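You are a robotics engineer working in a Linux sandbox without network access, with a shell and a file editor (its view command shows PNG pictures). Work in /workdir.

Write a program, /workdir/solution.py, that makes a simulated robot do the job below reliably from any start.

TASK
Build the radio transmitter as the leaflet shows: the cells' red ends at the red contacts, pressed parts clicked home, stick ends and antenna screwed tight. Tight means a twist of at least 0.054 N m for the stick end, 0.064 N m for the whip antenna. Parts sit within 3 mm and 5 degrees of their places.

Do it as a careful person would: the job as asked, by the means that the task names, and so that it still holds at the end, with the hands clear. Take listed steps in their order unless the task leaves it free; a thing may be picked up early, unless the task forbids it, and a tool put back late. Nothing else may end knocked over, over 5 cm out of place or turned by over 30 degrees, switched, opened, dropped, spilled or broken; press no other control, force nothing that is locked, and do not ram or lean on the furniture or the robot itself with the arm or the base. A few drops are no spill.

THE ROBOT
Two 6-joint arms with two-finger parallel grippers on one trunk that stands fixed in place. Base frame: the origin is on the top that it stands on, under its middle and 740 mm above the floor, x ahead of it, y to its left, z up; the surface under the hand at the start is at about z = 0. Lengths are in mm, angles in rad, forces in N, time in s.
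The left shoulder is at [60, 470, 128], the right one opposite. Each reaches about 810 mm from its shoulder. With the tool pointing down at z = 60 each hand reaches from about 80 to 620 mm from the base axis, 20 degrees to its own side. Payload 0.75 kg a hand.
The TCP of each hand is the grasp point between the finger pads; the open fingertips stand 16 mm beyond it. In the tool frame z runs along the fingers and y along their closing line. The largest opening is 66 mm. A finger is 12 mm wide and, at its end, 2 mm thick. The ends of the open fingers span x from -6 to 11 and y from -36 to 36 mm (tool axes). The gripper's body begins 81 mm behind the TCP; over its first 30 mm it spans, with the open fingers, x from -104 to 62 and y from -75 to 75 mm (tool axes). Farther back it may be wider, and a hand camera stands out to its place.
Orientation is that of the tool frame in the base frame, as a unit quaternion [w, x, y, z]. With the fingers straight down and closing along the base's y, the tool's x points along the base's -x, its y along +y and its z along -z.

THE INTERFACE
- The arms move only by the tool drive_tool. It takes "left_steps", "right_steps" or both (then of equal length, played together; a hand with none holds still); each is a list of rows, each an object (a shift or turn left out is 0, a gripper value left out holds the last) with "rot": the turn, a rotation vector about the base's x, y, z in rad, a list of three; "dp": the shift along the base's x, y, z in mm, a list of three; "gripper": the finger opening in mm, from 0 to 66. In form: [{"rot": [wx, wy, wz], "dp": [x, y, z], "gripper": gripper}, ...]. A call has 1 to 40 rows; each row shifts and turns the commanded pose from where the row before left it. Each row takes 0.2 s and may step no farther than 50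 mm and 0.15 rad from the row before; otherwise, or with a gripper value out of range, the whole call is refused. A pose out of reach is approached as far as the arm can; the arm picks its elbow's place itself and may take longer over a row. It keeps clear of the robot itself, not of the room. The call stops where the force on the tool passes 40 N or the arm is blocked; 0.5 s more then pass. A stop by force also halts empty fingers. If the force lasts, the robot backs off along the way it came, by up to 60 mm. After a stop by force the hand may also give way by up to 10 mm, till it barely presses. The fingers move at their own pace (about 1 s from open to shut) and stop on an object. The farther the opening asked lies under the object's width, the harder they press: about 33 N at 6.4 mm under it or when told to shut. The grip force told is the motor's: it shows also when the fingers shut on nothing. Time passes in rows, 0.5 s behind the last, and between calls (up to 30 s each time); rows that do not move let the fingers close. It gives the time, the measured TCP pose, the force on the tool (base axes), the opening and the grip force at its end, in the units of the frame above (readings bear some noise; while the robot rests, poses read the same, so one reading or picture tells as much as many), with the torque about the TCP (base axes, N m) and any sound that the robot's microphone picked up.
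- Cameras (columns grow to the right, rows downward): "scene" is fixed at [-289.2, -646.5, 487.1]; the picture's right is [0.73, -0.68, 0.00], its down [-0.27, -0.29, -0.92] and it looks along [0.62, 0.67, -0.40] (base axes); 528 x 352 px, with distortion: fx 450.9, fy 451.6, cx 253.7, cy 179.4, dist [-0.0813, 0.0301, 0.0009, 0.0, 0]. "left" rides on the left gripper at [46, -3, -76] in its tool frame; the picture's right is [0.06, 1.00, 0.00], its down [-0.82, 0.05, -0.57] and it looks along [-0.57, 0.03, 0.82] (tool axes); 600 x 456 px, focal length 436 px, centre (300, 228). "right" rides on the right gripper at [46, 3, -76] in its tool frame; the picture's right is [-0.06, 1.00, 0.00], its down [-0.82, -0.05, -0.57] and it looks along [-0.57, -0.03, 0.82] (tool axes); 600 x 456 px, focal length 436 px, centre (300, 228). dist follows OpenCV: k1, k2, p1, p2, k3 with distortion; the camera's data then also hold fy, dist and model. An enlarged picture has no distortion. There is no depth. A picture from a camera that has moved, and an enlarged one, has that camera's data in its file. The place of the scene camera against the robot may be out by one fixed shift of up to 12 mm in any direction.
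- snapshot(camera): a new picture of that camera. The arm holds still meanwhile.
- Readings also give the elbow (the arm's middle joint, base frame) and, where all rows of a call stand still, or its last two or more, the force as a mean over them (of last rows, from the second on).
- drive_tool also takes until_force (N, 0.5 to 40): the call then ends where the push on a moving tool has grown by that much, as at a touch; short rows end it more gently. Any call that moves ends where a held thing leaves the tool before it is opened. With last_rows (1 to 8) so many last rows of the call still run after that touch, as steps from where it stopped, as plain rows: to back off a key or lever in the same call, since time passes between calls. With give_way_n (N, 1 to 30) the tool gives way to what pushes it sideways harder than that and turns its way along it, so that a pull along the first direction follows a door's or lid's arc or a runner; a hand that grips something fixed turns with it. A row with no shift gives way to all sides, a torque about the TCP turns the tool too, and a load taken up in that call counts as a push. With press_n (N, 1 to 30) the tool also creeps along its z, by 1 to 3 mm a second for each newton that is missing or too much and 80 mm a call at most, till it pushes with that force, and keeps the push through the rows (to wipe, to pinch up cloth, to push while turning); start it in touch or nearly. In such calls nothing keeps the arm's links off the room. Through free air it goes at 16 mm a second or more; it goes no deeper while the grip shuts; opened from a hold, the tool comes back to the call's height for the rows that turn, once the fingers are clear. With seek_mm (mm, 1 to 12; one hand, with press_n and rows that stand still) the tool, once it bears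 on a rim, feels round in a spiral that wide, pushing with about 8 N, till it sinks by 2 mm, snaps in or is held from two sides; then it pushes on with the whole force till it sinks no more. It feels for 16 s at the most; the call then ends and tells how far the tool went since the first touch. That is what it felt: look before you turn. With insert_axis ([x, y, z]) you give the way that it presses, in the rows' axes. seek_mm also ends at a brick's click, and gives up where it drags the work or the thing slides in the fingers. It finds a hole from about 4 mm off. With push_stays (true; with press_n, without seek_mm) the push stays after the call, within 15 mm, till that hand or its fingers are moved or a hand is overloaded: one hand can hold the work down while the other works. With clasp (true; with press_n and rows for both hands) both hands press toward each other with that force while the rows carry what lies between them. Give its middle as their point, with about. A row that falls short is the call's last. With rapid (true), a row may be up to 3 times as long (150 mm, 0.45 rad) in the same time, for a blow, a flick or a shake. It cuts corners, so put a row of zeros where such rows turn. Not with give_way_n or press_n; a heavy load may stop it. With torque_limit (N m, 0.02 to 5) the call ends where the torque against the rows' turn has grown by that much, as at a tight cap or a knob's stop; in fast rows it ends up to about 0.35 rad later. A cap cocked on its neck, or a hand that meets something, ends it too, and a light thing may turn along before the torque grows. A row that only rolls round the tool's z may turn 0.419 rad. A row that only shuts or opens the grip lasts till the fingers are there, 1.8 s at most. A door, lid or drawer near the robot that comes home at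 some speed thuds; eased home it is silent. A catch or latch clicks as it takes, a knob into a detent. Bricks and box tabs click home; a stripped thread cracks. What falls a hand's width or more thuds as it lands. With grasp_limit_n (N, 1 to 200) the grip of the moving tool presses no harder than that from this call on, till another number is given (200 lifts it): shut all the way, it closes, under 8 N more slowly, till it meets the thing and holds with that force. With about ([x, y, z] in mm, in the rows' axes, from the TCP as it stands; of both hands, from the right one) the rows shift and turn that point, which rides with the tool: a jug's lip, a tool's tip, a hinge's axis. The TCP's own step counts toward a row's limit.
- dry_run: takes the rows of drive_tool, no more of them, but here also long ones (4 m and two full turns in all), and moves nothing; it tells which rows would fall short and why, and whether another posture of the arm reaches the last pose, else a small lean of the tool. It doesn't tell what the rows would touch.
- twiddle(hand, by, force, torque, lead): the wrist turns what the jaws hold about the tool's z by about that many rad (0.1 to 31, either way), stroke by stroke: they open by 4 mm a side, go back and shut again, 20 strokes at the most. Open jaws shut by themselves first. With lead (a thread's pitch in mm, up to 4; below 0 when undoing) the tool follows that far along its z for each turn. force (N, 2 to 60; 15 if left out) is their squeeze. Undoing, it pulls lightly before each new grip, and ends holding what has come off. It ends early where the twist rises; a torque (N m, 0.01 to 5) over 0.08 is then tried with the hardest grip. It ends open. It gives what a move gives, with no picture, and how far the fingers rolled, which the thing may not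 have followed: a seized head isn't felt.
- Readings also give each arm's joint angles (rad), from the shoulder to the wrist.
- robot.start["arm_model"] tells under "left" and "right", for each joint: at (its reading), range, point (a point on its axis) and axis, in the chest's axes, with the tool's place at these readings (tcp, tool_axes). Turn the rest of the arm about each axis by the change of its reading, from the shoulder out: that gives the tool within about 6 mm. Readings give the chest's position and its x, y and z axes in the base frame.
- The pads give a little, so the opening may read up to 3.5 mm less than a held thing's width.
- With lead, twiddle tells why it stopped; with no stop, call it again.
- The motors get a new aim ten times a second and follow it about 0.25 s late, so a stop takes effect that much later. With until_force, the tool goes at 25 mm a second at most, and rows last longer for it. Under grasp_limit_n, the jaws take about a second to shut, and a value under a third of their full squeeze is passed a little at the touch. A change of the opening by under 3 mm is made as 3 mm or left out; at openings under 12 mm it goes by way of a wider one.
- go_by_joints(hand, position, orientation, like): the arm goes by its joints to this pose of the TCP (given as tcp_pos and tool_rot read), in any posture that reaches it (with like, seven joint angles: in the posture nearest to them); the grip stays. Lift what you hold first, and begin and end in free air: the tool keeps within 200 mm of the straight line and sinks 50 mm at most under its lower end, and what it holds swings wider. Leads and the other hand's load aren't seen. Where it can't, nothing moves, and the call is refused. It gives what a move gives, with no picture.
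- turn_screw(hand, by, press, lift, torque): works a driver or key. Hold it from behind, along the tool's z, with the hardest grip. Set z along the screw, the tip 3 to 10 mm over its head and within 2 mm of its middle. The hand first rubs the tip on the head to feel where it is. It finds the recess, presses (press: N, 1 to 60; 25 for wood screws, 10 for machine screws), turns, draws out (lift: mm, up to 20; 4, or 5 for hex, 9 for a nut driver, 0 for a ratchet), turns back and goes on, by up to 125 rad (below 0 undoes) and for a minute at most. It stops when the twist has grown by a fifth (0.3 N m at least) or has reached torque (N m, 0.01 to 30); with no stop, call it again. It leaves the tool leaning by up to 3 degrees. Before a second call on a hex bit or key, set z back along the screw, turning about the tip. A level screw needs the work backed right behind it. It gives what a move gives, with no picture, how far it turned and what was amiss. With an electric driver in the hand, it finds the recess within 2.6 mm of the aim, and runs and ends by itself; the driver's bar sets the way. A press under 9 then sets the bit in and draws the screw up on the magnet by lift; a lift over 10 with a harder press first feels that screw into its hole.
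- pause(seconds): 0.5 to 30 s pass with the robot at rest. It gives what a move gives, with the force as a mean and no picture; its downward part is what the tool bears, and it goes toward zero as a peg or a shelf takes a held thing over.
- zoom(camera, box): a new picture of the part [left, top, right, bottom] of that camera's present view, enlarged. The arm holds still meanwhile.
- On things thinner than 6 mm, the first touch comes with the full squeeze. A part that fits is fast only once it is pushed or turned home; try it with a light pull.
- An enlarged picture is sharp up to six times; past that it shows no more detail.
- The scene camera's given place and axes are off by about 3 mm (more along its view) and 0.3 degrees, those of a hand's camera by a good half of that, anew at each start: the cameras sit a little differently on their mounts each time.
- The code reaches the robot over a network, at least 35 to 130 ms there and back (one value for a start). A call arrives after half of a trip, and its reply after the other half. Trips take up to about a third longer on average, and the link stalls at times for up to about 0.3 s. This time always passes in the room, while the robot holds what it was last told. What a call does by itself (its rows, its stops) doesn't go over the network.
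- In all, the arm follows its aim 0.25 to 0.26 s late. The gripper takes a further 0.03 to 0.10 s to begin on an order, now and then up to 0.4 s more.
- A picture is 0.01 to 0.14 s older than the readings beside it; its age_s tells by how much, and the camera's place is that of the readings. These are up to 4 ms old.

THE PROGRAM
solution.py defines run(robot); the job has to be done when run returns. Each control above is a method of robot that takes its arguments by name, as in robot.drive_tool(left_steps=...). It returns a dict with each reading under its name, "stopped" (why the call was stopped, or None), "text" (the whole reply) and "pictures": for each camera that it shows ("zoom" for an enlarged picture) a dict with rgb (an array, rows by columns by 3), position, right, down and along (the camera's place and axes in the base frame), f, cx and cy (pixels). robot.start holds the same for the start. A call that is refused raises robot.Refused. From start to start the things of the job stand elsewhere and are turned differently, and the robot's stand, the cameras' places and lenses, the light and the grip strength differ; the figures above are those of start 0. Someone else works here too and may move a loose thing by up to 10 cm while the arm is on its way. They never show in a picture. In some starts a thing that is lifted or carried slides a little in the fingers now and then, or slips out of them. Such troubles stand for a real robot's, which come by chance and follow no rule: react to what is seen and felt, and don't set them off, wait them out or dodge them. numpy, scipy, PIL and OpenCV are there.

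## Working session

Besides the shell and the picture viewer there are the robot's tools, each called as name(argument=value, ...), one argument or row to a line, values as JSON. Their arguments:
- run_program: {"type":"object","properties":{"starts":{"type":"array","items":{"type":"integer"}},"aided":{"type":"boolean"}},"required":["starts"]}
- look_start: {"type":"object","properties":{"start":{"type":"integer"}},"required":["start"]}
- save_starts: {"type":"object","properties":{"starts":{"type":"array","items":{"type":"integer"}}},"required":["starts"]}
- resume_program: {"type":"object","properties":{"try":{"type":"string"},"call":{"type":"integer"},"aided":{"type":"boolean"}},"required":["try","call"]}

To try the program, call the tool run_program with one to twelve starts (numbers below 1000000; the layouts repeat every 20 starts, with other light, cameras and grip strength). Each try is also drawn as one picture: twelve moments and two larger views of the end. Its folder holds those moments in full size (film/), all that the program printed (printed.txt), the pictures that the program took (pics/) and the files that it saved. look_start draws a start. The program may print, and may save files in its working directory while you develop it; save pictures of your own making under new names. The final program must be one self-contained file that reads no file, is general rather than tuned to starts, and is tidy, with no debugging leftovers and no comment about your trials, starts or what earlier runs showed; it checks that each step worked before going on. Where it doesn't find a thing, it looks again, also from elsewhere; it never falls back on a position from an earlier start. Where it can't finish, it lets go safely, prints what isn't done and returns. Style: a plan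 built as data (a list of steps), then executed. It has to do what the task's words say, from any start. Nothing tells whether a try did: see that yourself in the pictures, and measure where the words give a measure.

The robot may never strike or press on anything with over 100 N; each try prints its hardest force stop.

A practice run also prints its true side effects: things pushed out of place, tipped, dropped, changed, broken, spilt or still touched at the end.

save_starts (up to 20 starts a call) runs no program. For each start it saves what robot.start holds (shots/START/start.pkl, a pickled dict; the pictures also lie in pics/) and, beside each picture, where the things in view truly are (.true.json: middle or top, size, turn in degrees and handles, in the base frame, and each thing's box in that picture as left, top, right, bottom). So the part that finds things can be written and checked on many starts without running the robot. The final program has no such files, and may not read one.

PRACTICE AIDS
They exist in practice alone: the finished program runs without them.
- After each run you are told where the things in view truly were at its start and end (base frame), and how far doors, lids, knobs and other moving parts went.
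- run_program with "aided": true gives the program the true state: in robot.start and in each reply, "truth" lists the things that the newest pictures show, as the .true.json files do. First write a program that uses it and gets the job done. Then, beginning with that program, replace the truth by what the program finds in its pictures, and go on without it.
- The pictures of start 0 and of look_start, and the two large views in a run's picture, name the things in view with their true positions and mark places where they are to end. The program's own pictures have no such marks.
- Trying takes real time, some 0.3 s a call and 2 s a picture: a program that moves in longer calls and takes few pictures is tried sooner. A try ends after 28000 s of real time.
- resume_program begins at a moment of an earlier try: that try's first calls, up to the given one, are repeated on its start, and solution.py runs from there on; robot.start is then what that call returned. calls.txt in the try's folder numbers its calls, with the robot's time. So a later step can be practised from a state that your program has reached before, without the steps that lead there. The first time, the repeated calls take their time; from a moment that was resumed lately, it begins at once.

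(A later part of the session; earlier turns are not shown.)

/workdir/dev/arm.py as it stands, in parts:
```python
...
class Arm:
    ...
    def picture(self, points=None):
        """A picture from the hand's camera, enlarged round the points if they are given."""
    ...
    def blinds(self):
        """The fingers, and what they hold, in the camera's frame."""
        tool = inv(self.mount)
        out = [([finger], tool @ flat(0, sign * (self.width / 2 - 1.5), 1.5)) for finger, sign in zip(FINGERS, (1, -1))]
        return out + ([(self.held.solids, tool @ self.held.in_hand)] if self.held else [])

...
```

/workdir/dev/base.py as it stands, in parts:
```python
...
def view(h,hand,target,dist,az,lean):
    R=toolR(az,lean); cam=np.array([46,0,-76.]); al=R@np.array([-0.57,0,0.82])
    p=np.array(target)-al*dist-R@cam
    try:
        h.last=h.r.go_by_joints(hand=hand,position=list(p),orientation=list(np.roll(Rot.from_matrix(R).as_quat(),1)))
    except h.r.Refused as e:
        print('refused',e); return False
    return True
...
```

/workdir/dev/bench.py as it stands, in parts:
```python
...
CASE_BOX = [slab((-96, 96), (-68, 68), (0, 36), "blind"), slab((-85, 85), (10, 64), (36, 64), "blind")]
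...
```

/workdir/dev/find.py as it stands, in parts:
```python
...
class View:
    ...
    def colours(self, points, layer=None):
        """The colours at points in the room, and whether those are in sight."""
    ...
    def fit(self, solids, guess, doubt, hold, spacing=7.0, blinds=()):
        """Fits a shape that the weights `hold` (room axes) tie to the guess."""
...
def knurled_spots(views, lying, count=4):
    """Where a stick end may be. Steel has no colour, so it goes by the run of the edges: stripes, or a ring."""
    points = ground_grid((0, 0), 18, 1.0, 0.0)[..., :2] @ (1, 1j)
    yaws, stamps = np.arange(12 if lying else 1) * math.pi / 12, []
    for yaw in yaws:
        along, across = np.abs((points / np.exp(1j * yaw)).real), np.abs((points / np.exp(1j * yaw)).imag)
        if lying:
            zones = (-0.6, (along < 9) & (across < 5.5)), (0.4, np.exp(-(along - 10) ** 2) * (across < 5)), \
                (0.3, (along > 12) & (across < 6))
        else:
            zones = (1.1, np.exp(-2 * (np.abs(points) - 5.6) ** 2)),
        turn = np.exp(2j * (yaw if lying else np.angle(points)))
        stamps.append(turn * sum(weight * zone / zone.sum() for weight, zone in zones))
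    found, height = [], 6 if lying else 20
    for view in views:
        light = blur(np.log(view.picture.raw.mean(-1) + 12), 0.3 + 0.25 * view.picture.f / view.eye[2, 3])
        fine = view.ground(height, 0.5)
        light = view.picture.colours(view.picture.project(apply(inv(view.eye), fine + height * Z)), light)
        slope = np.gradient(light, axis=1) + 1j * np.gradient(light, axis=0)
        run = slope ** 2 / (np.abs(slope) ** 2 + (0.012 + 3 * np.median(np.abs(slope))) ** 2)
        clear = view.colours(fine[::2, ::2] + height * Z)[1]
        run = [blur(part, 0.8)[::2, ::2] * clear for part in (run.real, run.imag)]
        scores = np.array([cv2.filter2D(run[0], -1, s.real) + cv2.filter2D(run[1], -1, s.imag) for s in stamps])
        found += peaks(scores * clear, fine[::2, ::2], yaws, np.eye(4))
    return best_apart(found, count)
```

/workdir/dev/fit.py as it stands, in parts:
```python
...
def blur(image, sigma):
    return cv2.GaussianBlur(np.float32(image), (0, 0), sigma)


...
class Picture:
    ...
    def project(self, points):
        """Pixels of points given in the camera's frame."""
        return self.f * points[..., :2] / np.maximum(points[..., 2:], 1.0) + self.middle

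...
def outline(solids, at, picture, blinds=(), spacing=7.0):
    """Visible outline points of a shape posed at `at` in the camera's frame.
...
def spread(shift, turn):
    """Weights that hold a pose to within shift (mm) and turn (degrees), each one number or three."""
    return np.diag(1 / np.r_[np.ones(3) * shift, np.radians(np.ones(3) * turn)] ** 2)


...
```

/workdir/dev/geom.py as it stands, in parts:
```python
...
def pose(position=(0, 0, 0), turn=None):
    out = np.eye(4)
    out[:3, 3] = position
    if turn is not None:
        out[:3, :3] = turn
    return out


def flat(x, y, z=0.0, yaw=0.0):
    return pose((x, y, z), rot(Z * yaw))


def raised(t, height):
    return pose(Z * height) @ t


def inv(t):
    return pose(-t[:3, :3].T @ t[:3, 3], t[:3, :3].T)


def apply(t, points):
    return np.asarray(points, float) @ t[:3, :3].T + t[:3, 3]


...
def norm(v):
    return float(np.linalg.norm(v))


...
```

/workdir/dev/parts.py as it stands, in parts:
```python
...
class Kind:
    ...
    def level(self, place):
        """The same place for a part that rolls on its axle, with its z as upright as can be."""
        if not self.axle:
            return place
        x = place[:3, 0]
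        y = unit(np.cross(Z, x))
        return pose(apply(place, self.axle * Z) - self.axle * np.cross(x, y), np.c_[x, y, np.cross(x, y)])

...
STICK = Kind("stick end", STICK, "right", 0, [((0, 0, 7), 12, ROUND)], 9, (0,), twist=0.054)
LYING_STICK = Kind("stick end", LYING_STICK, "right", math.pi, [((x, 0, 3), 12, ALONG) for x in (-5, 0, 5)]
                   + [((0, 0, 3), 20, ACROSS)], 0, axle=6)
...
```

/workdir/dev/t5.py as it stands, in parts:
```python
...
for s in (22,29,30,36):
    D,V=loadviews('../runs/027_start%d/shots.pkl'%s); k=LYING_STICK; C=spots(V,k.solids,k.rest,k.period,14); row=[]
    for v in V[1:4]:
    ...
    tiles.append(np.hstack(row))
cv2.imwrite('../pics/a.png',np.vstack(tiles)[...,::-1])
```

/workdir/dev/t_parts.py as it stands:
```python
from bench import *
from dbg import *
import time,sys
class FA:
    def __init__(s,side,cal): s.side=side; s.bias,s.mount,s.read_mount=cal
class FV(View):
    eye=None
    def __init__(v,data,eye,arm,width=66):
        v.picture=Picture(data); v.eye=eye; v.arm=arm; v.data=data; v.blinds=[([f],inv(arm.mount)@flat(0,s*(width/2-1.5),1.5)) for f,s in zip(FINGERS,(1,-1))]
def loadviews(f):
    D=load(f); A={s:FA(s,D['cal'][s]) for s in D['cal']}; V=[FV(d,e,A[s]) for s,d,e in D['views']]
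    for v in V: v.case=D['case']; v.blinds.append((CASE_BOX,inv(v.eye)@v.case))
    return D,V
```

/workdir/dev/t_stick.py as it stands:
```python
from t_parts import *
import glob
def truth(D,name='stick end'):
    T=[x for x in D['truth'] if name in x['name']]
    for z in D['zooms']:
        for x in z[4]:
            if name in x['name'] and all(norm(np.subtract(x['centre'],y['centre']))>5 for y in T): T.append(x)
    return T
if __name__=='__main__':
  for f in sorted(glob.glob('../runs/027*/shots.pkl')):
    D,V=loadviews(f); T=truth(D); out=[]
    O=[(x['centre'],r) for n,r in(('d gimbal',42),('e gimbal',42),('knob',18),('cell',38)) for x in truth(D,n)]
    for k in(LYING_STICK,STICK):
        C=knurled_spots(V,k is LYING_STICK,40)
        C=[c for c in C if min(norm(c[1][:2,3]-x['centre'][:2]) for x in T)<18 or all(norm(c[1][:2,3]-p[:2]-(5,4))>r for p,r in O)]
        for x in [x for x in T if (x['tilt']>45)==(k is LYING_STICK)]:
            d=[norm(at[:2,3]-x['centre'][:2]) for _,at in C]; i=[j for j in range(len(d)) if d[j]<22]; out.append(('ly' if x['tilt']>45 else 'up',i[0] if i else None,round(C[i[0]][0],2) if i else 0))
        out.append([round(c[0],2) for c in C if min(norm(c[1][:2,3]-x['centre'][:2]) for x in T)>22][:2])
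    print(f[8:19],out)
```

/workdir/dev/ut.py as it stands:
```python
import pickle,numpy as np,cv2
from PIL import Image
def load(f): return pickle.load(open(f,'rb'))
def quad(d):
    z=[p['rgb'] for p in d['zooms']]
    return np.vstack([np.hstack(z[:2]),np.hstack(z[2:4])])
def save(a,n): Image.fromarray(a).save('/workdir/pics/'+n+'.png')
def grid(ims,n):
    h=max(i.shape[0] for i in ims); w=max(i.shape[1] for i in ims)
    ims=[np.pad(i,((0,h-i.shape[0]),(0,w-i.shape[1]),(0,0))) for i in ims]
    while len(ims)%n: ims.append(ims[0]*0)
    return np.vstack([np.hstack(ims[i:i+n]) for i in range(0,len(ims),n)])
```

```bash
cd /workdir/dev; cat > t_stick2.py <<'E'
from t_stick import *
for f in sorted(glob.glob('../runs/027*/shots.pkl')):
    D,V=loadviews(f); T=truth(D); A=V[0].arm
    O=[(x['centre'],r) for n,r in(('d gimbal',42),('e gimbal',42),('knob',18),('cell',38)) for x in truth(D,n)]
    for i,(p,data,eye,w,tr) in enumerate(D['zooms']):
        v=FV(data,eye,A,w); v.blinds.append((CASE_BOX,inv(v.eye)@D['case']))
        near=[x for x in T if norm(np.subtract(x['centre'][:2],p[:2])+(5,4))<25]
        if not near and any(norm(p[:2]-c[:2]-(5,4))<r+8 for c,r in O): continue
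        out=[]
        for k in(LYING_STICK,STICK):
            best=(0,0,0,None)
            for s,at in knurled_spots([v],k is LYING_STICK,2):
                for z in (-1,4):
                    g=v.fit(k.solids,raised(at,z),3,spread((6,6,3),(.5,.5,10)))
                    best=max(best,(g.share*min(g.count/40,1),s,g.count,g.place),key=lambda b:b[0]+b[1])
            out.append('%s sh %.2f kn %.2f n %3d z %4.1f d %4.1f'%('ly' if k is LYING_STICK else 'up',*best[:3],best[3][2,3] if best[2] else 0,min(norm(best[3][:2,3]-x['centre'][:2]) for x in T) if best[2] else 0))
        print(f[17:19],i,[('ly' if x['tilt']>45 else 'up',x['centre'][2]) for x in near],out)
E
python3 t_stick2.py
```

```text
21 0 [('ly', 12.0)] ['ly sh 0.74 kn 0.59 n  59 z  9.4 d  7.7', 'up sh 0.49 kn 0.36 n  68 z  1.6 d  0.6']
21 1 [] ['ly sh 0.24 kn 0.33 n  20 z  7.0 d 107.9', 'up sh 0.65 kn 0.84 n  72 z  6.5 d 101.1']
22 0 [('ly', 11.0)] ['ly sh 0.77 kn 0.47 n  62 z  7.7 d  9.3', 'up sh 0.46 kn 0.31 n  67 z  6.0 d  4.7']
22 1 [('ly', 11.0)] ['ly sh 0.31 kn 0.59 n  31 z  1.9 d  3.5', 'up sh 0.47 kn 0.26 n  68 z  6.6 d  9.8']
22 2 [('ly', 11.0)] ['ly sh 0.97 kn 0.58 n  74 z -2.1 d  9.5', 'up sh 0.48 kn 0.34 n  67 z  2.0 d 10.1']
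22 3 [] ['ly sh 0.26 kn 0.18 n  27 z  7.0 d 205.1', 'up sh 0.27 kn 0.22 n  36 z  2.2 d 209.4']
22 7 [] ['ly sh 0.16 kn 0.28 n  15 z  6.5 d 81.0', 'up sh 0.39 kn 0.33 n  34 z  7.0 d 65.5']
23 0 [('ly', 12.0)] ['ly sh 0.76 kn 0.52 n  45 z  5.0 d 10.1', 'up sh 0.51 kn 0.32 n  54 z  2.7 d  5.6']
23 1 [('up', 16.0)] ['ly sh 0.61 kn 0.31 n  28 z  2.0 d 51.1', 'up sh 1.00 kn 0.54 n 108 z  5.5 d  9.8']
23 2 [('ly', 12.0)] ['ly sh 0.96 kn 0.54 n  51 z  0.2 d  9.6', 'up sh 0.54 kn 0.31 n  52 z  1.5 d  8.5']
23 3 [] ['ly sh 0.07 kn 0.16 n  11 z  6.9 d 123.1', 'up sh 0.14 kn 0.25 n  15 z  7.1 d 88.7']
23 4 [] ['ly sh 0.07 kn 0.17 n  14 z  7.0 d 154.0', 'up sh 0.07 kn 0.12 n  19 z  2.1 d 140.2']
23 5 [] ['ly sh 0.33 kn 0.31 n  23 z  7.1 d 131.8', 'up sh 0.47 kn 0.24 n  34 z  1.9 d 102.7']
24 0 [('ly', 11.0)] ['ly sh 0.93 kn 0.48 n  71 z -2.3 d 11.2', 'up sh 0.39 kn 0.28 n  55 z  1.0 d  6.5']
24 1 [('ly', 11.0)] ['ly sh 0.63 kn 0.56 n  50 z  6.5 d 11.3', 'up sh 0.53 kn 0.36 n  76 z  7.8 d 12.4']
24 4 [] ['ly sh 0.22 kn 0.23 n  22 z  2.0 d 119.8', 'up sh 0.11 kn 0.21 n  21 z  1.9 d 123.8']
24 6 [] ['ly sh 0.33 kn 0.27 n  27 z  2.0 d 100.9', 'up sh 0.18 kn 0.35 n  21 z  7.2 d 109.9']
24 8 [] ['ly sh 0.24 kn 0.27 n  20 z  7.0 d 116.3', 'up sh 0.37 kn 0.28 n  47 z  7.2 d 89.1']
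25 0 [('ly', 12.0)] ['ly sh 0.83 kn 0.59 n  64 z  0.7 d  2.4', 'up sh 0.52 kn 0.35 n  74 z  6.9 d  7.7']
25 1 [('ly', 12.0)] ['ly sh 0.74 kn 0.57 n  59 z  5.7 d  2.7', 'up sh 0.54 kn 0.37 n  76 z  1.3 d  6.9']
26 0 [('ly', 11.0)] ['ly sh 0.79 kn 0.55 n  64 z  7.5 d  8.3', 'up sh 0.48 kn 0.32 n  47 z  7.1 d 33.9']
26 1 [('ly', 11.0)] ['ly sh 0.95 kn 0.54 n  73 z  1.2 d  8.0', 'up sh 0.46 kn 0.37 n  66 z  6.9 d 11.6']
26 6 [] ['ly sh 0.53 kn 0.29 n  41 z  1.0 d 108.5', 'up sh 0.29 kn 0.21 n  42 z  6.8 d 100.7']
26 7 [] ['ly sh 0.68 kn 0.35 n  42 z  7.1 d 102.4', 'up sh 0.28 kn 0.26 n  41 z  7.2 d 96.5']
26 9 [] ['ly sh 0.36 kn 0.33 n  34 z  8.3 d 104.3', 'up sh 0.28 kn 0.25 n  41 z  7.0 d 99.4']
27 0 [('ly', 6.0)] ['ly sh 0.46 kn 0.51 n  38 z  1.6 d  1.9', 'up sh 0.53 kn 0.38 n  74 z  2.0 d 10.7']
27 1 [('ly', 11.0)] ['ly sh 0.53 kn 0.54 n  41 z  1.0 d  4.4', 'up sh 0.40 kn 0.36 n  58 z  6.9 d 28.9']
27 5 [] ['ly sh 0.22 kn 0.33 n  22 z  1.8 d 220.8', 'up sh 0.34 kn 0.43 n  33 z  1.9 d 212.5']
27 9 [] ['ly sh 0.16 kn 0.25 n  21 z  6.9 d 151.0', 'up sh 0.26 kn 0.31 n  36 z  2.0 d 155.6']
27 10 [] ['ly sh 0.24 kn 0.32 n  23 z  1.4 d 74.3', 'up sh 0.14 kn 0.36 n  22 z  7.0 d 85.2']
28 0 [('ly', 6.0)] ['ly sh 0.77 kn 0.53 n  59 z  1.2 d 13.0', 'up sh 0.58 kn 0.27 n  84 z  6.6 d  5.8']
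28 1 [('ly', 12.0)] ['ly sh 0.73 kn 0.56 n  58 z  5.5 d 11.9', 'up sh 0.53 kn 0.38 n  77 z  6.2 d  3.4']
28 2 [('ly', 6.0)] ['ly sh 0.95 kn 0.52 n  54 z  1.0 d 13.1', 'up sh 0.50 kn 0.28 n  52 z  1.3 d  7.2']
28 3 [('ly', 12.0)] ['ly sh 0.86 kn 0.55 n  69 z  6.3 d 11.8', 'up sh 0.57 kn 0.36 n  82 z  7.3 d  5.0']
28 5 [] ['ly sh 0.10 kn 0.19 n  13 z  7.0 d 167.8', 'up sh 0.10 kn 0.21 n  22 z  1.9 d 184.6']
28 6 [] ['ly sh 0.06 kn 0.13 n  12 z  2.0 d 112.0', 'up sh 0.07 kn 0.20 n  19 z  2.0 d 118.0']
28 9 [] ['ly sh 0.41 kn 0.30 n  36 z  5.7 d 55.5', 'up sh 0.17 kn 0.23 n  31 z  2.1 d 57.5']
28 10 [] ['ly sh 0.40 kn 0.33 n  35 z  0.1 d 95.0', 'up sh 0.16 kn 0.25 n  30 z  7.1 d 97.8']
29 0 [('ly', 6.0)] ['ly sh 0.67 kn 0.52 n  52 z  2.0 d  6.7', 'up sh 0.60 kn 0.33 n  83 z  2.3 d  8.6']
29 1 [('ly', 12.0)] ['ly sh 0.84 kn 0.48 n  68 z  8.1 d  6.1', 'up sh 0.54 kn 0.32 n  78 z  7.0 d 10.2']
30 0 [('up', 16.0)] ['ly sh 0.30 kn 0.26 n  20 z  6.9 d 39.3', 'up sh 0.95 kn 0.65 n 102 z  4.7 d  6.8']
30 1 [('up', 16.0)] ['ly sh 0.07 kn 0.23 n  13 z  7.0 d  6.3', 'up sh 0.95 kn 0.64 n 102 z  5.0 d  6.4']
30 2 [] ['ly sh 0.26 kn 0.39 n  20 z  7.1 d 92.5', 'up sh 0.25 kn 0.42 n  32 z  1.7 d 109.4']
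30 3 [] ['ly sh 0.22 kn 0.32 n  22 z  2.2 d 161.6', 'up sh 0.33 kn 0.30 n  38 z  7.5 d 152.9']
30 4 [] ['ly sh 0.33 kn 0.31 n  17 z  7.1 d 149.7', 'up sh 0.29 kn 0.38 n  35 z  2.9 d 107.8']
30 6 [] ['ly sh 0.28 kn 0.31 n  25 z  1.8 d 190.2', 'up sh 0.63 kn 0.43 n  62 z  1.8 d 190.5']
30 7 [] ['ly sh 0.28 kn 0.31 n  25 z  7.1 d 194.9', 'up sh 0.59 kn 0.46 n  58 z  6.3 d 200.0']
32 0 [('up', 16.0)] ['ly sh 0.05 kn 0.19 n  12 z  2.0 d  9.1', 'up sh 0.99 kn 0.50 n 142 z  5.6 d  4.7']
32 1 [('up', 16.0)] ['ly sh 0.05 kn 0.16 n  13 z  7.0 d  5.8', 'up sh 0.95 kn 0.46 n 135 z  5.3 d  5.2']
32 4 [] ['ly sh 0.28 kn 0.23 n  25 z  2.1 d 175.1', 'up sh 0.21 kn 0.26 n  29 z  2.0 d 178.7']
36 0 [('ly', 11.0)] ['ly sh 0.90 kn 0.49 n  71 z  5.2 d 15.1', 'up sh 0.54 kn 0.34 n  34 z  7.0 d 31.4']
36 1 [('up', 16.0)] ['ly sh 0.72 kn 0.52 n  58 z  8.1 d 15.4', 'up sh 0.94 kn 0.62 n 135 z  5.0 d 14.9']
36 4 [('ly', 11.0), ('up', 16.0)] ['ly sh 0.77 kn 0.49 n  59 z -0.1 d 15.8', 'up sh 0.74 kn 0.40 n  70 z  2.8 d 15.1']
36 5 [] ['ly sh 0.31 kn 0.21 n  24 z  2.3 d 115.6', 'up sh 0.31 kn 0.34 n  44 z  2.6 d 126.6']
36 10 [] ['ly sh 0.39 kn 0.25 n  30 z  7.3 d 30.2', 'up sh 0.24 kn 0.38 n  31 z  2.2 d 75.9']
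```

```bash
cd /workdir/dev; cat dbg.py | head -60; cat > t_stick3.py <<'E'
from t_stick import *
ims=[]
for n,i in [(21,0),(22,0),(22,1),(22,2),(23,0),(24,1),(25,1),(27,0),(27,1),(28,0),(29,0),(29,1),(26,7),(30,6),(21,1),(36,1)]:
    D,V=loadviews('../runs/027_start%d/shots.pkl'%n); A=V[0].arm
    p,data,eye,w,tr=D['zooms'][i]; v=FV(data,eye,A,w); k=LYING_STICK if (n,i) not in((30,6),(21,1)) else STICK
    best=(0,0,0,None)
    for s,at in knurled_spots([v],k is LYING_STICK,2):
        for z in (-1,4):
            g=v.fit(k.solids,raised(at,z),3,spread((6,6,3),(.5,.5,10))); best=max(best,(g.share*min(g.count/40,1),s,g.count,g),key=lambda b:b[0]+b[1])
    g=best[3]; im=data['rgb'].copy(); P,N,a,b=outline(k.solids,g.at,v.picture,v.blinds,5); px=v.picture.project(apply(g.at,P))
    for q in px: cv2.circle(im,(int(q[0]),int(q[1])),1,(255,0,0),-1)
    c=np.clip(px.mean(0).astype(int),150,np.array(im.shape[1::-1])-150); im=np.ascontiguousarray(im[c[1]-150:c[1]+150,c[0]-150:c[0]+150]); cv2.putText(im,'%d %d %.2f %.2f f%d'%(n,i,best[0],best[1],data['f']),(2,14),0,.5,(255,255,0)); ims.append(im)
cv2.imwrite('../pics/a.png',np.vstack([np.hstack(ims[k:k+4]) for k in range(0,16,4)])[...,::-1])
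E
python3 t_stick3.py
```

```text
from fit import *
from ut import *
def campose(p): return pose(p['position'],Rotation.from_matrix(np.array([p['right'],p['down'],p['along']]).T).as_matrix())
def overlay(solids,at,pic,blinds=(),scale=1,im=None,spacing=5):
    if im is None:
        im=np.clip(pic.rgb,0,255).astype(np.uint8); im=cv2.resize(im,None,fx=scale,fy=scale,interpolation=cv2.INTER_CUBIC)
    P,N,a,b=outline(solids,at,pic,blinds,spacing)
    if len(P)==0: return im
    px=pic.project(apply(at,P)); sh,st=match(pic,px,N,a,b,2.5)
    for p,s,t in zip(px,sh,st):
        q=(p*scale-0.5).round().astype(int)
        cv2.circle(im,(int(q[0]),int(q[1])),1,(0,255,255) if (t>0.05 and abs(s)<1.3) else (255,0,255),-1)
    return im
def mosaic(d):
    z=d['zooms'][0]; return {'rgb':quad(d),'f':z['f'],'cx':z['cx'],'cy':z['cy']}
def tune(make,par,views,free=None,iters=6,reach0=8,sig=3.0,log=True):
    """views: list of [at, pics, blinds]; refines the parameters of a shape together with the poses"""
    par=dict(par); free=free or list(par)
    for it in range(iters):
        reach=max(2.5,reach0*0.7**it); eps=0.02; cache={}
        n=len(free); H=np.zeros((n+6*len(views),)*2); g=np.zeros(len(H)); H[:n,:n]=np.eye(n)/sig**2; allm=[]
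        for vi,v in enumerate(views):
            arg=tuple(v[3:])
            if arg not in cache: cache[arg]=make(par,*arg),[make({**par,k:par[k]+eps},*arg) for k in free]
            S,Sd=cache[arg]
            at=v[0]; idx=np.r_[np.arange(n),n+6*vi+np.arange(6)]; H[idx[n:],idx[n:]]+=np.diag(spread(10,5))
            for pic in v[1]:
                P,N,a,b=outline(S,at,pic,v[2],4)
                if len(P)<3: continue
                seen=apply(at,P); px=pic.project(seen); sh,st=match(pic,px,N,a,b,reach)
                # parameter derivative: nearest edge of the owning piece
                dP=np.zeros((n,len(P),3)); bestd=np.full(len(P),1e9)
                flatS=lambda L:[(x,y.paint) for y in L for x in [y]+y.holes]
                F=flatS(S); Fd=[flatS(x) for x in Sd]
                for k,(s,pt) in enumerate(F):
                    near=np.nonzero(np.linalg.norm(P-s.centre,axis=1)<s.radius+.01)[0]
                    if not len(near): continue
                    e=s.b-s.a; t=np.clip(np.einsum('pej,ej->pe',P[near,None]-s.a,e)/(e*e).sum(1),0,1)
                    dd=np.linalg.norm(P[near,None]-s.a-t[...,None]*e,axis=2); j=dd.argmin(1); dm=dd.min(1)+(a[near]!=pt)
                    ok=dm<np.minimum(bestd[near],1e-3); 
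                    if not ok.any(): continue
                    ia=np.linalg.norm(s.a[j[ok],None]-s.points,axis=2).argmin(1); ib=np.linalg.norm(s.b[j[ok],None]-s.points,axis=2).argmin(1)
                    tt=t[np.arange(len(near)),j][ok][:,None]; bestd[near[ok]]=dm[ok]
                    for m in range(n):
                        D=(Fd[m][k][0].points-s.points)/eps; dP[m,near[ok]]=D[ia]*(1-tt)+D[ib]*tt
                plane=seen[:,:2]/seen[:,2:]; slope=np.c_[N,-(N*plane).sum(1)]*(pic.f/seen[:,2])[:,None]
                J=np.c_[np.einsum('mpj,pj->pm',dP@at[:3,:3].T,slope),slope,np.cross(seen-at[:3,3],slope)]
                w=np.minimum(st/.3,1)*(st>.04)/(1+(sh/(reach*.4))**2)**2
                H[np.ix_(idx,idx)]+=J.T@(J*w[:,None]); g[idx]+=J.T@(w*sh); allm.append(np.where(st>.04,sh,9))
        x=np.linalg.solve(H,g)
        for m,k in enumerate(free): par[k]+=x[m]
        for vi,v in enumerate(views): v[0]=nudge(v[0],x[n+6*vi:n+6*vi+6])
    allm=np.abs(np.concatenate(allm)); sd=np.sqrt(np.diag(np.linalg.inv(H)))[:n]
    if log: print('inl',(allm<1).mean().round(2),'med',np.median(allm).round(2),', '.join(f'{k}={par[k]:.2f}'+('?' if s>.3 else '') for k,s in zip(free,sd)))
    return par
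```

View /workdir/pics/a.png

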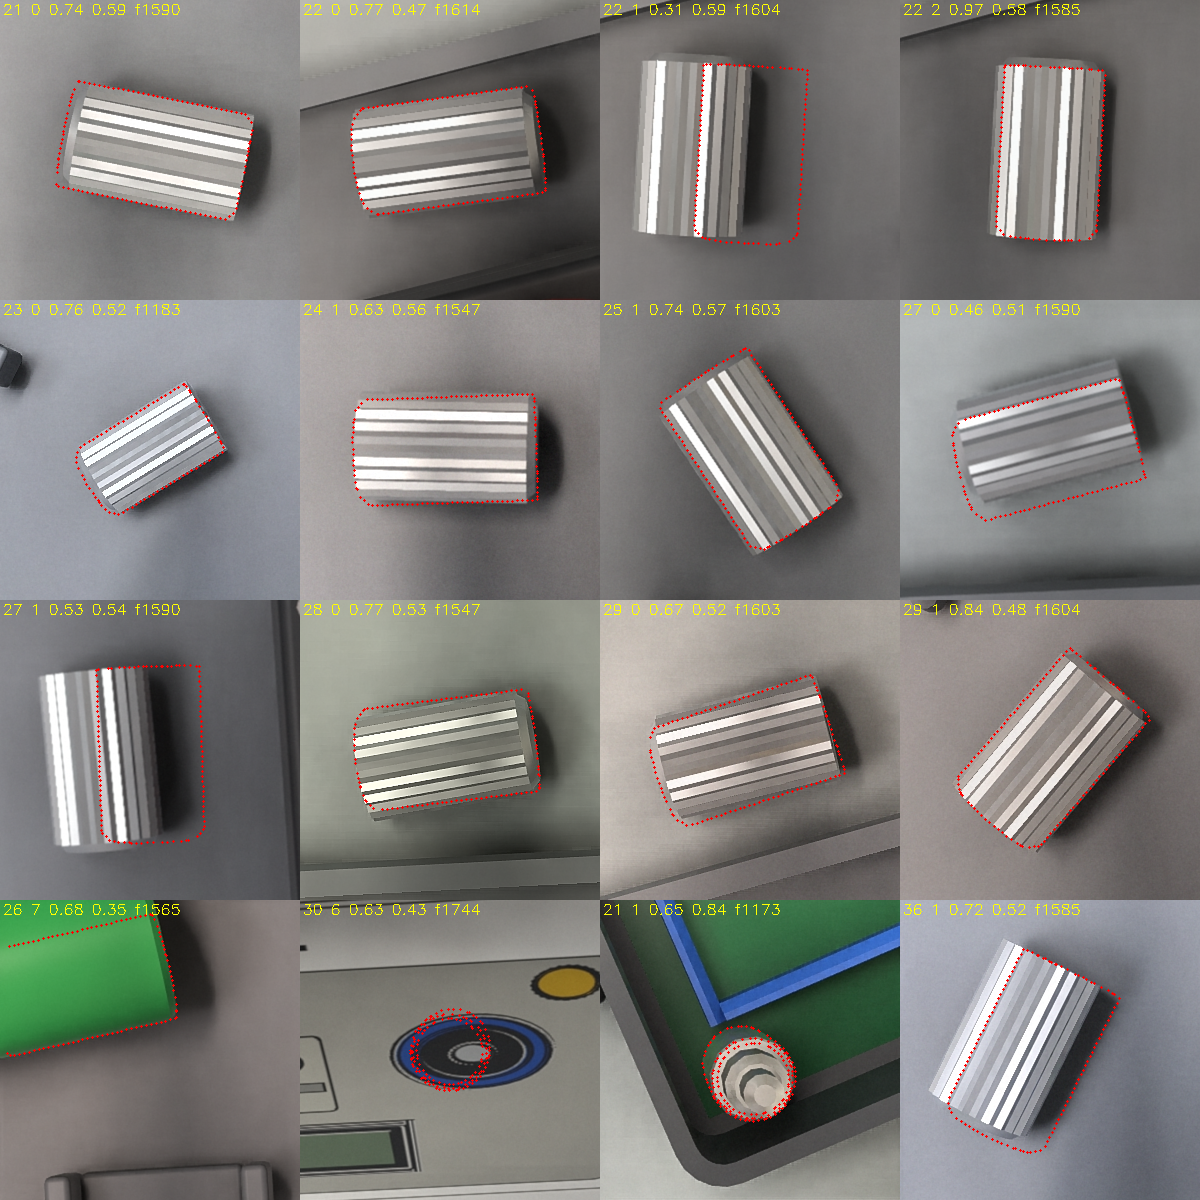

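```bash
cd /workdir/dev; sed -i 's/yaws, stamps = np.arange(12 if lying else 1) \* math.pi \/ 12, \[\]/yaws, stamps = np.arange(24 if lying else 1) * math.pi \/ 24, []/' find.py
sed -i 's/^LYING_STICK = \[.*/LYING_STICK = [lathe([(5.95, -9.5), (5.95, 9.5)], "steel", sides=40).moved(pose(6 * Z, rot(Y * math.pi \/ 2)))]/' shapes.py
cat > t_stick3.py <<'E'
from t_stick import *
ims=[]
for f in sorted(glob.glob('../runs/027*/shots.pkl')):
  D,V=loadviews(f); A=V[0].arm; T=truth(D)
  for i,(p,data,eye,w,tr) in enumerate(D['zooms']):
    near=[x for x in T if norm(np.subtract(x['centre'][:2],p[:2])+(5,4))<25 and x['tilt']>45]
    v=FV(data,eye,A,w); k=LYING_STICK; R=[]; t=time.time()
    for s,at in knurled_spots([v],True,1):
        if not near and s<.38: continue
        for dv in (-3,-2,-1,0,1,2,3):
            g=v.fit(k.solids,raised(at,3)@flat(0,dv),1,spread((2,2,3),(.5,.5,5)),5); R.append((g.share,s,g.count,g))
    if not R: continue
    best=max(R,key=lambda b:b[0]); g=best[3]; print(f[17:19],i,[x['centre'][2]-6 for x in near],round(best[1],2),np.array([r[0] for r in R]),round(g.place[2,3],1),(inv(at)@g.place)[:2,3],round(time.time()-t,2))
    im=data['rgb'].copy(); P,N,a,b=outline(k.solids,g.at,v.picture,v.blinds,5); px=v.picture.project(apply(g.at,P))
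    for q in px: cv2.circle(im,(int(q[0]),int(q[1])),1,(255,0,0),-1)
    c=np.clip(px.mean(0).astype(int),120,np.array(im.shape[1::-1])-120); im=np.ascontiguousarray(im[c[1]-120:c[1]+120,c[0]-120:c[0]+120]); cv2.putText(im,'%s %d %.2f %.2f'%(f[17:19],i,best[0],best[1]),(2,14),0,.5,(255,255,0)); ims.append(im)
ims+=[ims[0]*0]*(-len(ims)%6)
cv2.imwrite('../pics/a.png',np.vstack([np.hstack(ims[k:k+6]) for k in range(0,len(ims),6)])[...,::-1])
E
python3 t_stick3.py
```

```text
21 0 [6.0] 0.59 [0.8  0.8  0.92 0.77 0.48 0.6  0.54] 10.8 [-0.38 -1.07] 0.09
21 1 [] 0.39 [0.27 0.25 0.28 0.29 0.33 0.17 0.28] 5.5 [0.05 1.08] 0.08
21 3 [] 0.43 [0.28 0.29 0.27 0.27 0.27 0.27 0.27] 6.1 [-0.17 -1.64] 0.07
22 0 [5.0] 0.49 [0.43 0.39 0.57 0.65 0.94 0.65 0.62] -1.8 [-0.38  1.03] 0.08
22 1 [5.0] 0.59 [0.31 0.35 0.42 0.44 0.52 0.5  0.76] 6.2 [-0.75  3.03] 0.08
22 2 [5.0] 0.58 [0.9  0.97 0.95 0.89 0.61 0.57 0.58] 6.4 [ 0.48 -2.43] 0.08
22 6 [] 0.48 [0.58 0.68 0.66 0.87 0.8  0.97 0.67] 6.6 [-0.1   2.34] 0.07
22 8 [] 0.46 [0.48 0.54 0.46 0.61 0.88 0.59 0.83] 11.6 [-0.97  0.47] 0.08
23 0 [6.0] 0.52 [0.62 0.69 0.68 0.91 0.54 0.51 0.52] 4.6 [ 0.48 -0.41] 0.08
23 2 [6.0] 0.54 [0.87 0.91 0.68 0.47 0.58 0.58 0.54] 6.5 [ 0.18 -1.51] 0.07
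24 0 [5.0] 0.48 [0.48 0.49 0.54 0.64 0.59 0.47 0.84] 6.6 [-0.54  3.22] 0.07
24 1 [5.0] 0.56 [0.67 0.71 0.67 0.66 0.83 0.59 0.37] 4.2 [0.18 1.04] 0.08
24 5 [] 0.52 [0.33 0.56 0.7  0.49 0.81 0.56 0.7 ] 6.8 [-0.12  0.97] 0.08
24 7 [] 0.39 [0.37 0.54 0.63 0.7  0.79 0.92 0.77] 1.4 [-1.01  1.84] 0.07
25 0 [6.0] 0.59 [0.82 0.76 0.98 0.78 0.59 0.56 0.52] 3.9 [ 0.22 -0.94] 0.08
25 1 [6.0] 0.57 [0.72 0.56 0.8  0.91 0.98 0.68 0.55] 5.3 [-0.16  0.74] 0.09
25 3 [] 0.49 [0.68 0.69 0.6  0.52 0.52 0.48 0.7 ] 7.2 [-1.04  3.2 ] 0.08
26 0 [5.0] 0.57 [0.62 0.76 0.79 0.72 0.59 0.41 0.53] 7.8 [-0.45 -0.95] 0.09
26 1 [5.0] 0.54 [0.73 0.76 0.68 0.96 0.99 0.63 0.54] 7.7 [0.53 0.48] 0.09
27 0 [0.0] 0.51 [0.43 0.52 0.53 0.82 0.52 0.35 0.45] 3.4 [ 0.39 -0.24] 0.09
27 1 [5.0] 0.55 [0.38 0.41 0.44 0.65 0.7  0.66 0.78] 4.6 [-0.11  3.03] 0.09
27 3 [] 0.44 [0.29 0.43 0.48 0.54 0.74 0.74 0.98] 4.5 [0.6  3.73] 0.08
27 4 [] 0.52 [0.43 0.54 0.6  0.52 0.56 0.52 0.55] 5.1 [ 0.06 -1.03] 0.07
28 0 [0.0] 0.55 [0.63 0.46 0.5  0.92 0.75 0.47 0.49] 2.4 [0.44 0.3 ] 0.09
28 1 [6.0] 0.56 [0.54 0.59 0.58 0.88 0.57 0.38 0.32] 5.5 [-0.44 -0.58] 0.08
28 2 [0.0] 0.55 [0.68 0.63 0.8  0.79 0.83 0.6  0.54] 7.9 [0.63 1.25] 0.08
28 3 [6.0] 0.55 [0.68 0.97 0.72 0.77 0.53 0.38 0.48] 5.5 [-0.08 -1.59] 0.08
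29 0 [0.0] 0.52 [0.62 0.56 0.77 0.72 0.65 0.59 0.43] 6.0 [ 0.36 -1.04] 0.09
29 1 [6.0] 0.49 [0.38 0.44 0.52 0.75 0.69 0.65 0.65] 5.5 [-0.05  0.33] 0.08
30 2 [] 0.39 [0.38 0.33 0.42 0.38 0.4  0.46 0.44] 6.1 [-0.15  2.09] 0.07
36 0 [5.0] 0.49 [0.87 0.98 0.86 0.62 0.62 0.56 0.52] 6.1 [ 0.33 -1.51] 0.08
36 1 [] 0.52 [0.49 0.54 0.69 0.81 0.8  0.73 0.97] 4.4 [0.13 3.09] 0.08
36 2 [] 0.43 [0.26 0.26 0.24 0.26 0.29 0.25 0.24] 6.2 [-0.35  0.37] 0.08
36 4 [5.0] 0.49 [0.52 0.31 0.84 0.84 0.9  0.74 0.93] 7.0 [0.36 2.86] 0.08
```

View /workdir/pics/a.png

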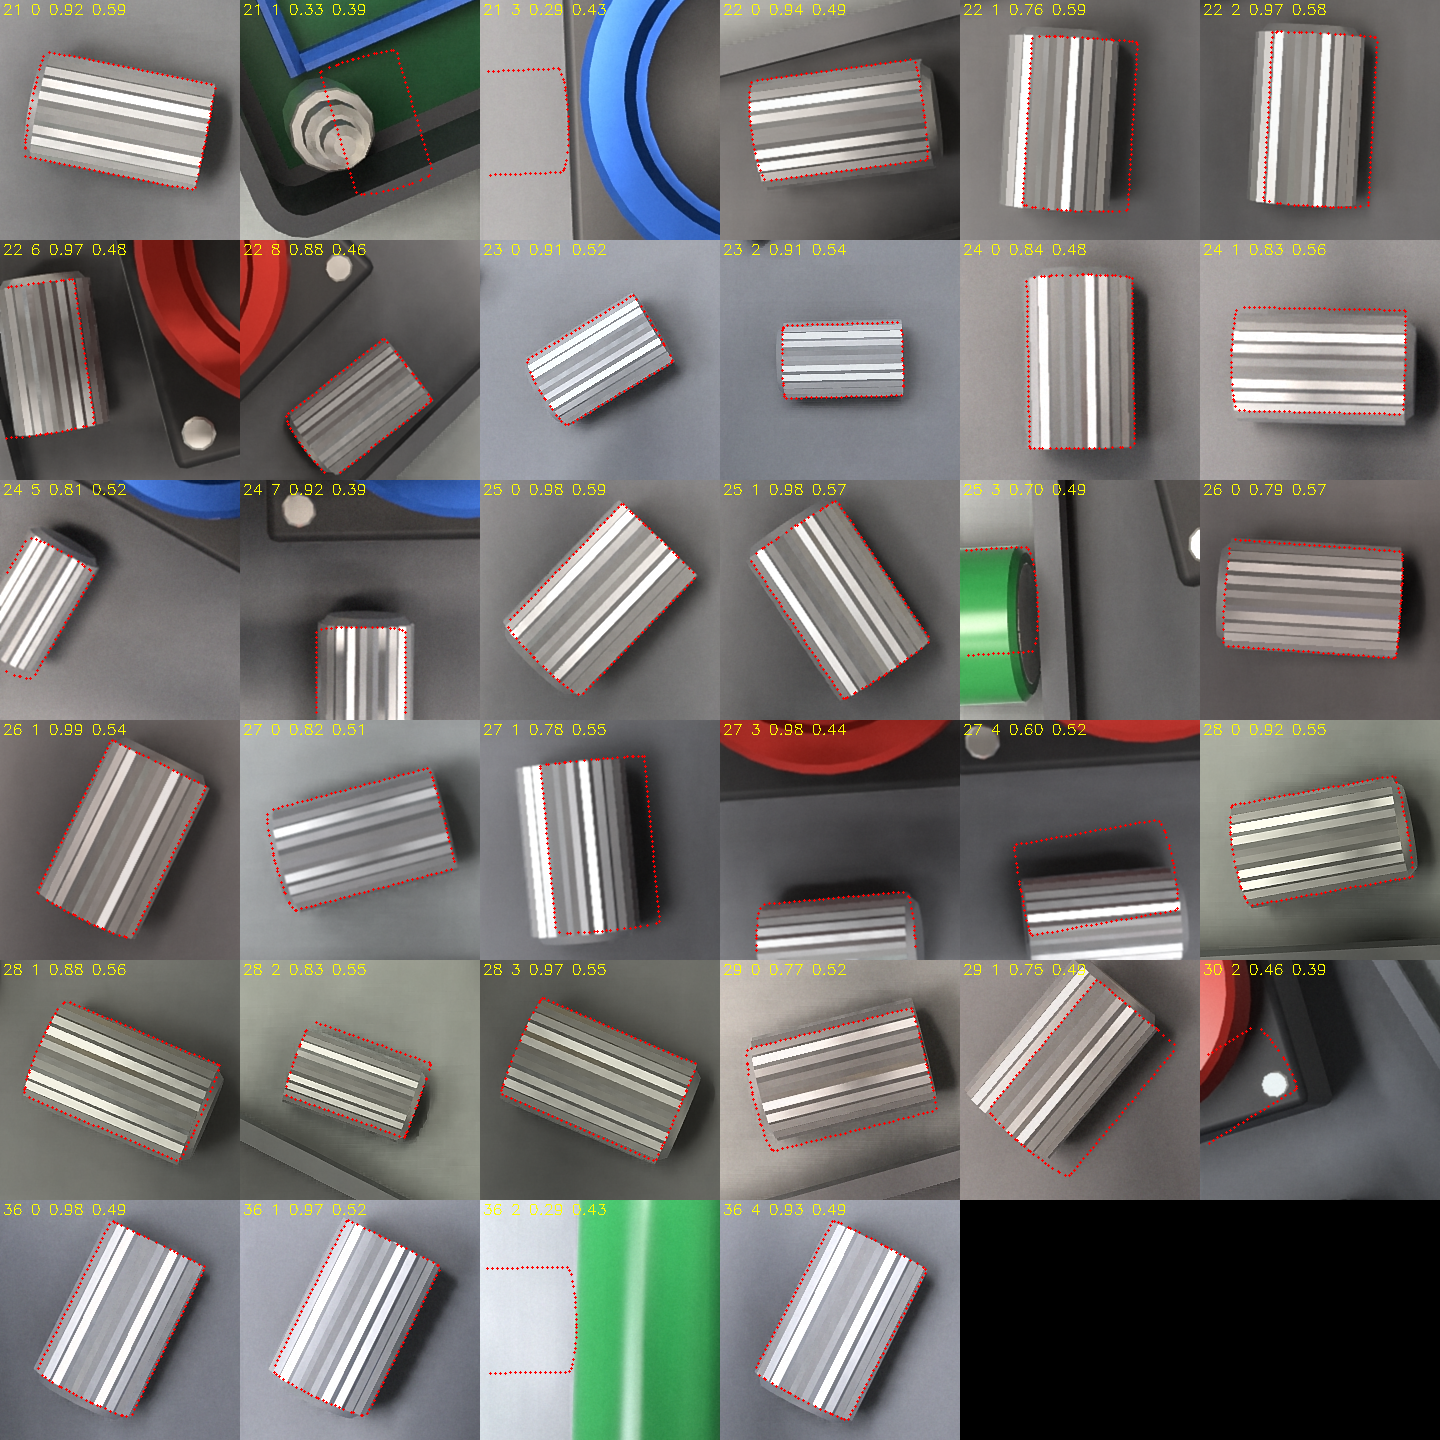

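```bash
cd /workdir/dev; cat >> find.py <<'E'


def amid_stripes(view, place):
    """Shifts a lying stick end sideways onto the middle of its stripes; its shadow is soft and doesn't count."""
    along, across = np.meshgrid(np.linspace(-7, 7, 60), np.arange(-120, 121) / 10)
    light = np.log(view.colours(apply(place, np.dstack([along, across, 0 * along + 6])), view.picture.raw)[0] + 12).mean((1, 2))
    ripple = np.abs(blur(light, 1) - blur(light, 2)).ravel()
    striped = np.convolve(np.minimum(ripple / THR, 1), np.ones(9) / 9, "same") - 0.5
    return place @ pose(Y * across[np.convolve(striped, np.ones(123), "same").argmax(), 0])
THR=0.004
E
cat > t_stick3.py <<'E'
from t_stick import *
import find; find.THR=float(sys.argv[1])
ims=[]
for f in sorted(glob.glob('../runs/027*/shots.pkl')):
  D,V=loadviews(f); A=V[0].arm; T=truth(D)
  for i,(p,data,eye,w,tr) in enumerate(D['zooms']):
    near=[x for x in T if norm(np.subtract(x['centre'][:2],p[:2])+(5,4))<25 and x['tilt']>45]
    v=FV(data,eye,A,w); k=LYING_STICK; R=[]; t=time.time()
    if not near: continue
    s,at=knurled_spots([v],True,1)[0]
    g=v.fit(k.solids,raised(at,3),1.5,spread((2,2,1),(.5,.5,5)),5); p1=amid_stripes(v,k.level(g.place)); g2=v.fit(k.solids,p1,.3,spread((2,.3,3),(.5,.5,5)),5)
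    print(f[17:19],i,[x['centre'][2]-6 for x in near],round(s,2),round(g.share,2),round(g2.share,2),round(g2.place[2,3],1),(inv(g.place)@p1)[:2,3],(inv(p1)@g2.place)[:2,3])
    im=data['rgb'].copy(); at=inv(eye)@p1; P,N,a,b=outline(k.solids,at,v.picture,v.blinds,5); px=v.picture.project(apply(at,P))
    for q in px: cv2.circle(im,(int(q[0]),int(q[1])),1,(255,0,0),-1)
    c=np.clip(px.mean(0).astype(int),120,np.array(im.shape[1::-1])-120); im=np.ascontiguousarray(im[c[1]-120:c[1]+120,c[0]-120:c[0]+120]); cv2.putText(im,'%s %d %.2f %.2f'%(f[17:19],i,g2.share,s),(2,14),0,.5,(255,255,0)); ims.append(im)
ims+=[ims[0]*0]*(-len(ims)%6)
cv2.imwrite('../pics/a.png',np.vstack([np.hstack(ims[k:k+6]) for k in range(0,len(ims),6)])[...,::-1])
E
python3 t_stick3.py 0.006
```

```text
21 0 [6.0] 0.59 0.78 0.67 5.4 [-0.  -1.1] [-0.   -0.24]
22 0 [5.0] 0.49 0.83 0.9 9.0 [0.  0.1] [ 0.4  -0.11]
22 1 [5.0] 0.59 0.36 0.44 5.2 [-0.   2.3] [-0.06  0.27]
22 2 [5.0] 0.58 0.97 0.96 6.5 [ 0.  -1.5] [0.   0.03]
23 0 [6.0] 0.52 0.91 0.91 5.4 [-0.  -0.1] [-0.05  0.12]
23 2 [6.0] 0.54 0.8 0.82 6.8 [-0. -0.] [0.01 0.02]
24 0 [5.0] 0.48 0.72 0.98 4.8 [0.  2.1] [-0.01  0.22]
24 1 [5.0] 0.56 0.65 0.65 4.3 [-0.  -0.1] [-0.1   0.08]
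25 0 [6.0] 0.59 0.9 0.98 4.0 [ 0.  -0.2] [-0.07 -0.06]
25 1 [6.0] 0.57 0.87 0.98 5.3 [0. 1.] [-0.01 -0.05]
26 0 [5.0] 0.57 0.75 0.97 6.8 [ 0.  -0.9] [ 0.02 -0.13]
26 1 [5.0] 0.54 0.97 0.98 7.8 [-0.   0.4] [ 0.06 -0.01]
27 0 [0.0] 0.51 0.82 0.81 3.4 [ 0. -0.] [-0.07 -0.06]
27 1 [5.0] 0.55 0.58 0.86 5.7 [-0.   3.4] [ 0.05 -0.09]
28 0 [0.0] 0.55 0.66 0.72 7.2 [-0.   0.2] [0.06 0.14]
28 1 [6.0] 0.56 0.87 0.88 5.4 [0.  0.1] [ 0.05 -0.07]
28 2 [0.0] 0.55 0.79 0.78 3.8 [-0.  -0.1] [0.06 0.  ]
28 3 [6.0] 0.55 0.77 0.97 6.1 [ 0.  -1.6] [ 0.   -0.13]
29 0 [0.0] 0.52 0.78 0.73 3.4 [ 0.  -0.1] [-0.06  0.01]
29 1 [6.0] 0.49 0.74 0.75 6.1 [0.  2.1] [-0.    0.08]
36 0 [5.0] 0.49 0.62 0.89 7.4 [ 0.  -3.1] [-0.01  0.15]
36 4 [5.0] 0.49 0.84 0.74 6.1 [-0.  2.] [-0.01  0.1 ]
```

View /workdir/pics/a.png

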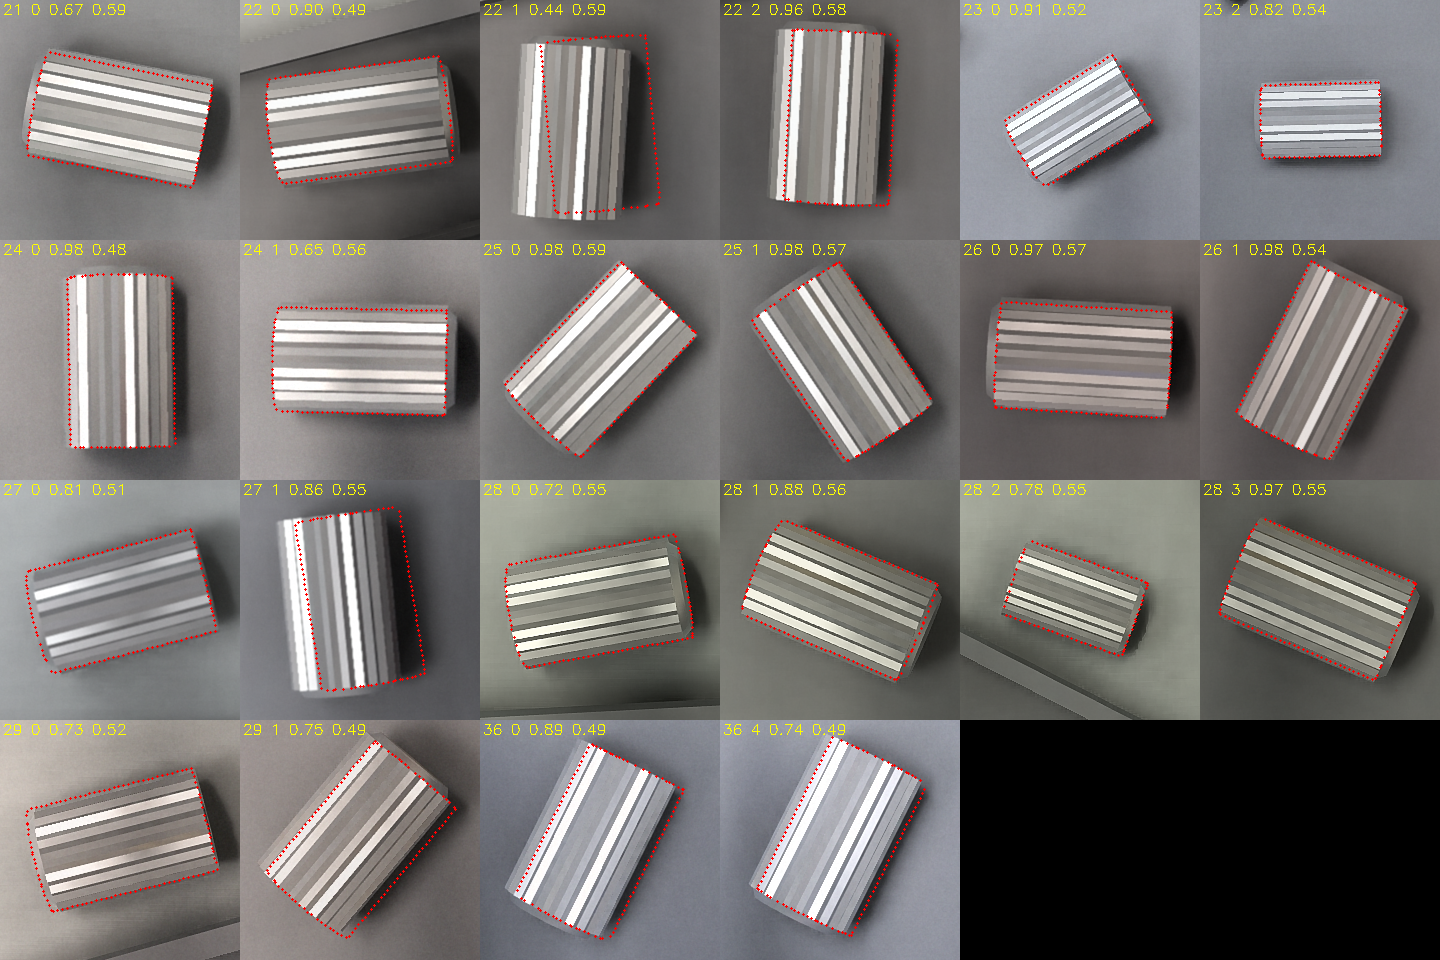

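```bash
cd /workdir/dev; cat > t_stick4.py <<'E'
from t_stick import *
ims=[]
def light_at(view,place,along,across): return view.colours(apply(place,np.dstack([along,across,0*along+6])),view.picture.raw)[0].mean(-1)
for n,i in [(22,0),(22,1),(22,2),(27,0),(27,1),(29,1),(36,0),(28,0),(24,0),(23,2),(26,1),(29,0)]:
    D,V=loadviews('../runs/027_start%d/shots.pkl'%n); A=V[0].arm
    p,data,eye,w,tr=D['zooms'][i]; v=FV(data,eye,A,w)
    s,at=knurled_spots([v],True,1)[0]; at=raised(at,3)
    along,across=np.meshgrid(np.arange(-70,71)/10,np.arange(-120,121)/10)
    L=blur(light_at(v,at,along,across),1.5); g=(np.gradient(L,axis=0)-1j*np.gradient(L,axis=1))[60:-60]
    at=at@flat(0,0,0,np.angle((g**2).sum())/2)
    L=light_at(v,at,along,across); P=L.mean(1); im=np.zeros((300,482,3),np.uint8); im[:60]=np.clip(cv2.resize(L.T,(482,60)),0,255)[...,None]
    r1=np.abs(P-blur(P,1).ravel()); r2=np.abs(np.diff(blur(P,.8).ravel(),4,prepend=[0,0],append=[0,0]))
    for y,c in((P*.9,(255,255,255)),(r1*40,(0,255,0)),(r2*30,(255,80,80))):
        cv2.polylines(im,[np.int32(np.c_[np.arange(241)*2,299-np.clip(y,0,238)])],False,c)
    cv2.putText(im,'%d %d'%(n,i),(2,74),0,.5,(255,255,0)); ims.append(im)
cv2.imwrite('../pics/a.png',np.vstack([np.hstack(ims[k:k+3]) for k in range(0,len(ims),3)])[...,::-1])
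E
python3 t_stick4.py
```

```text
(no output)
```

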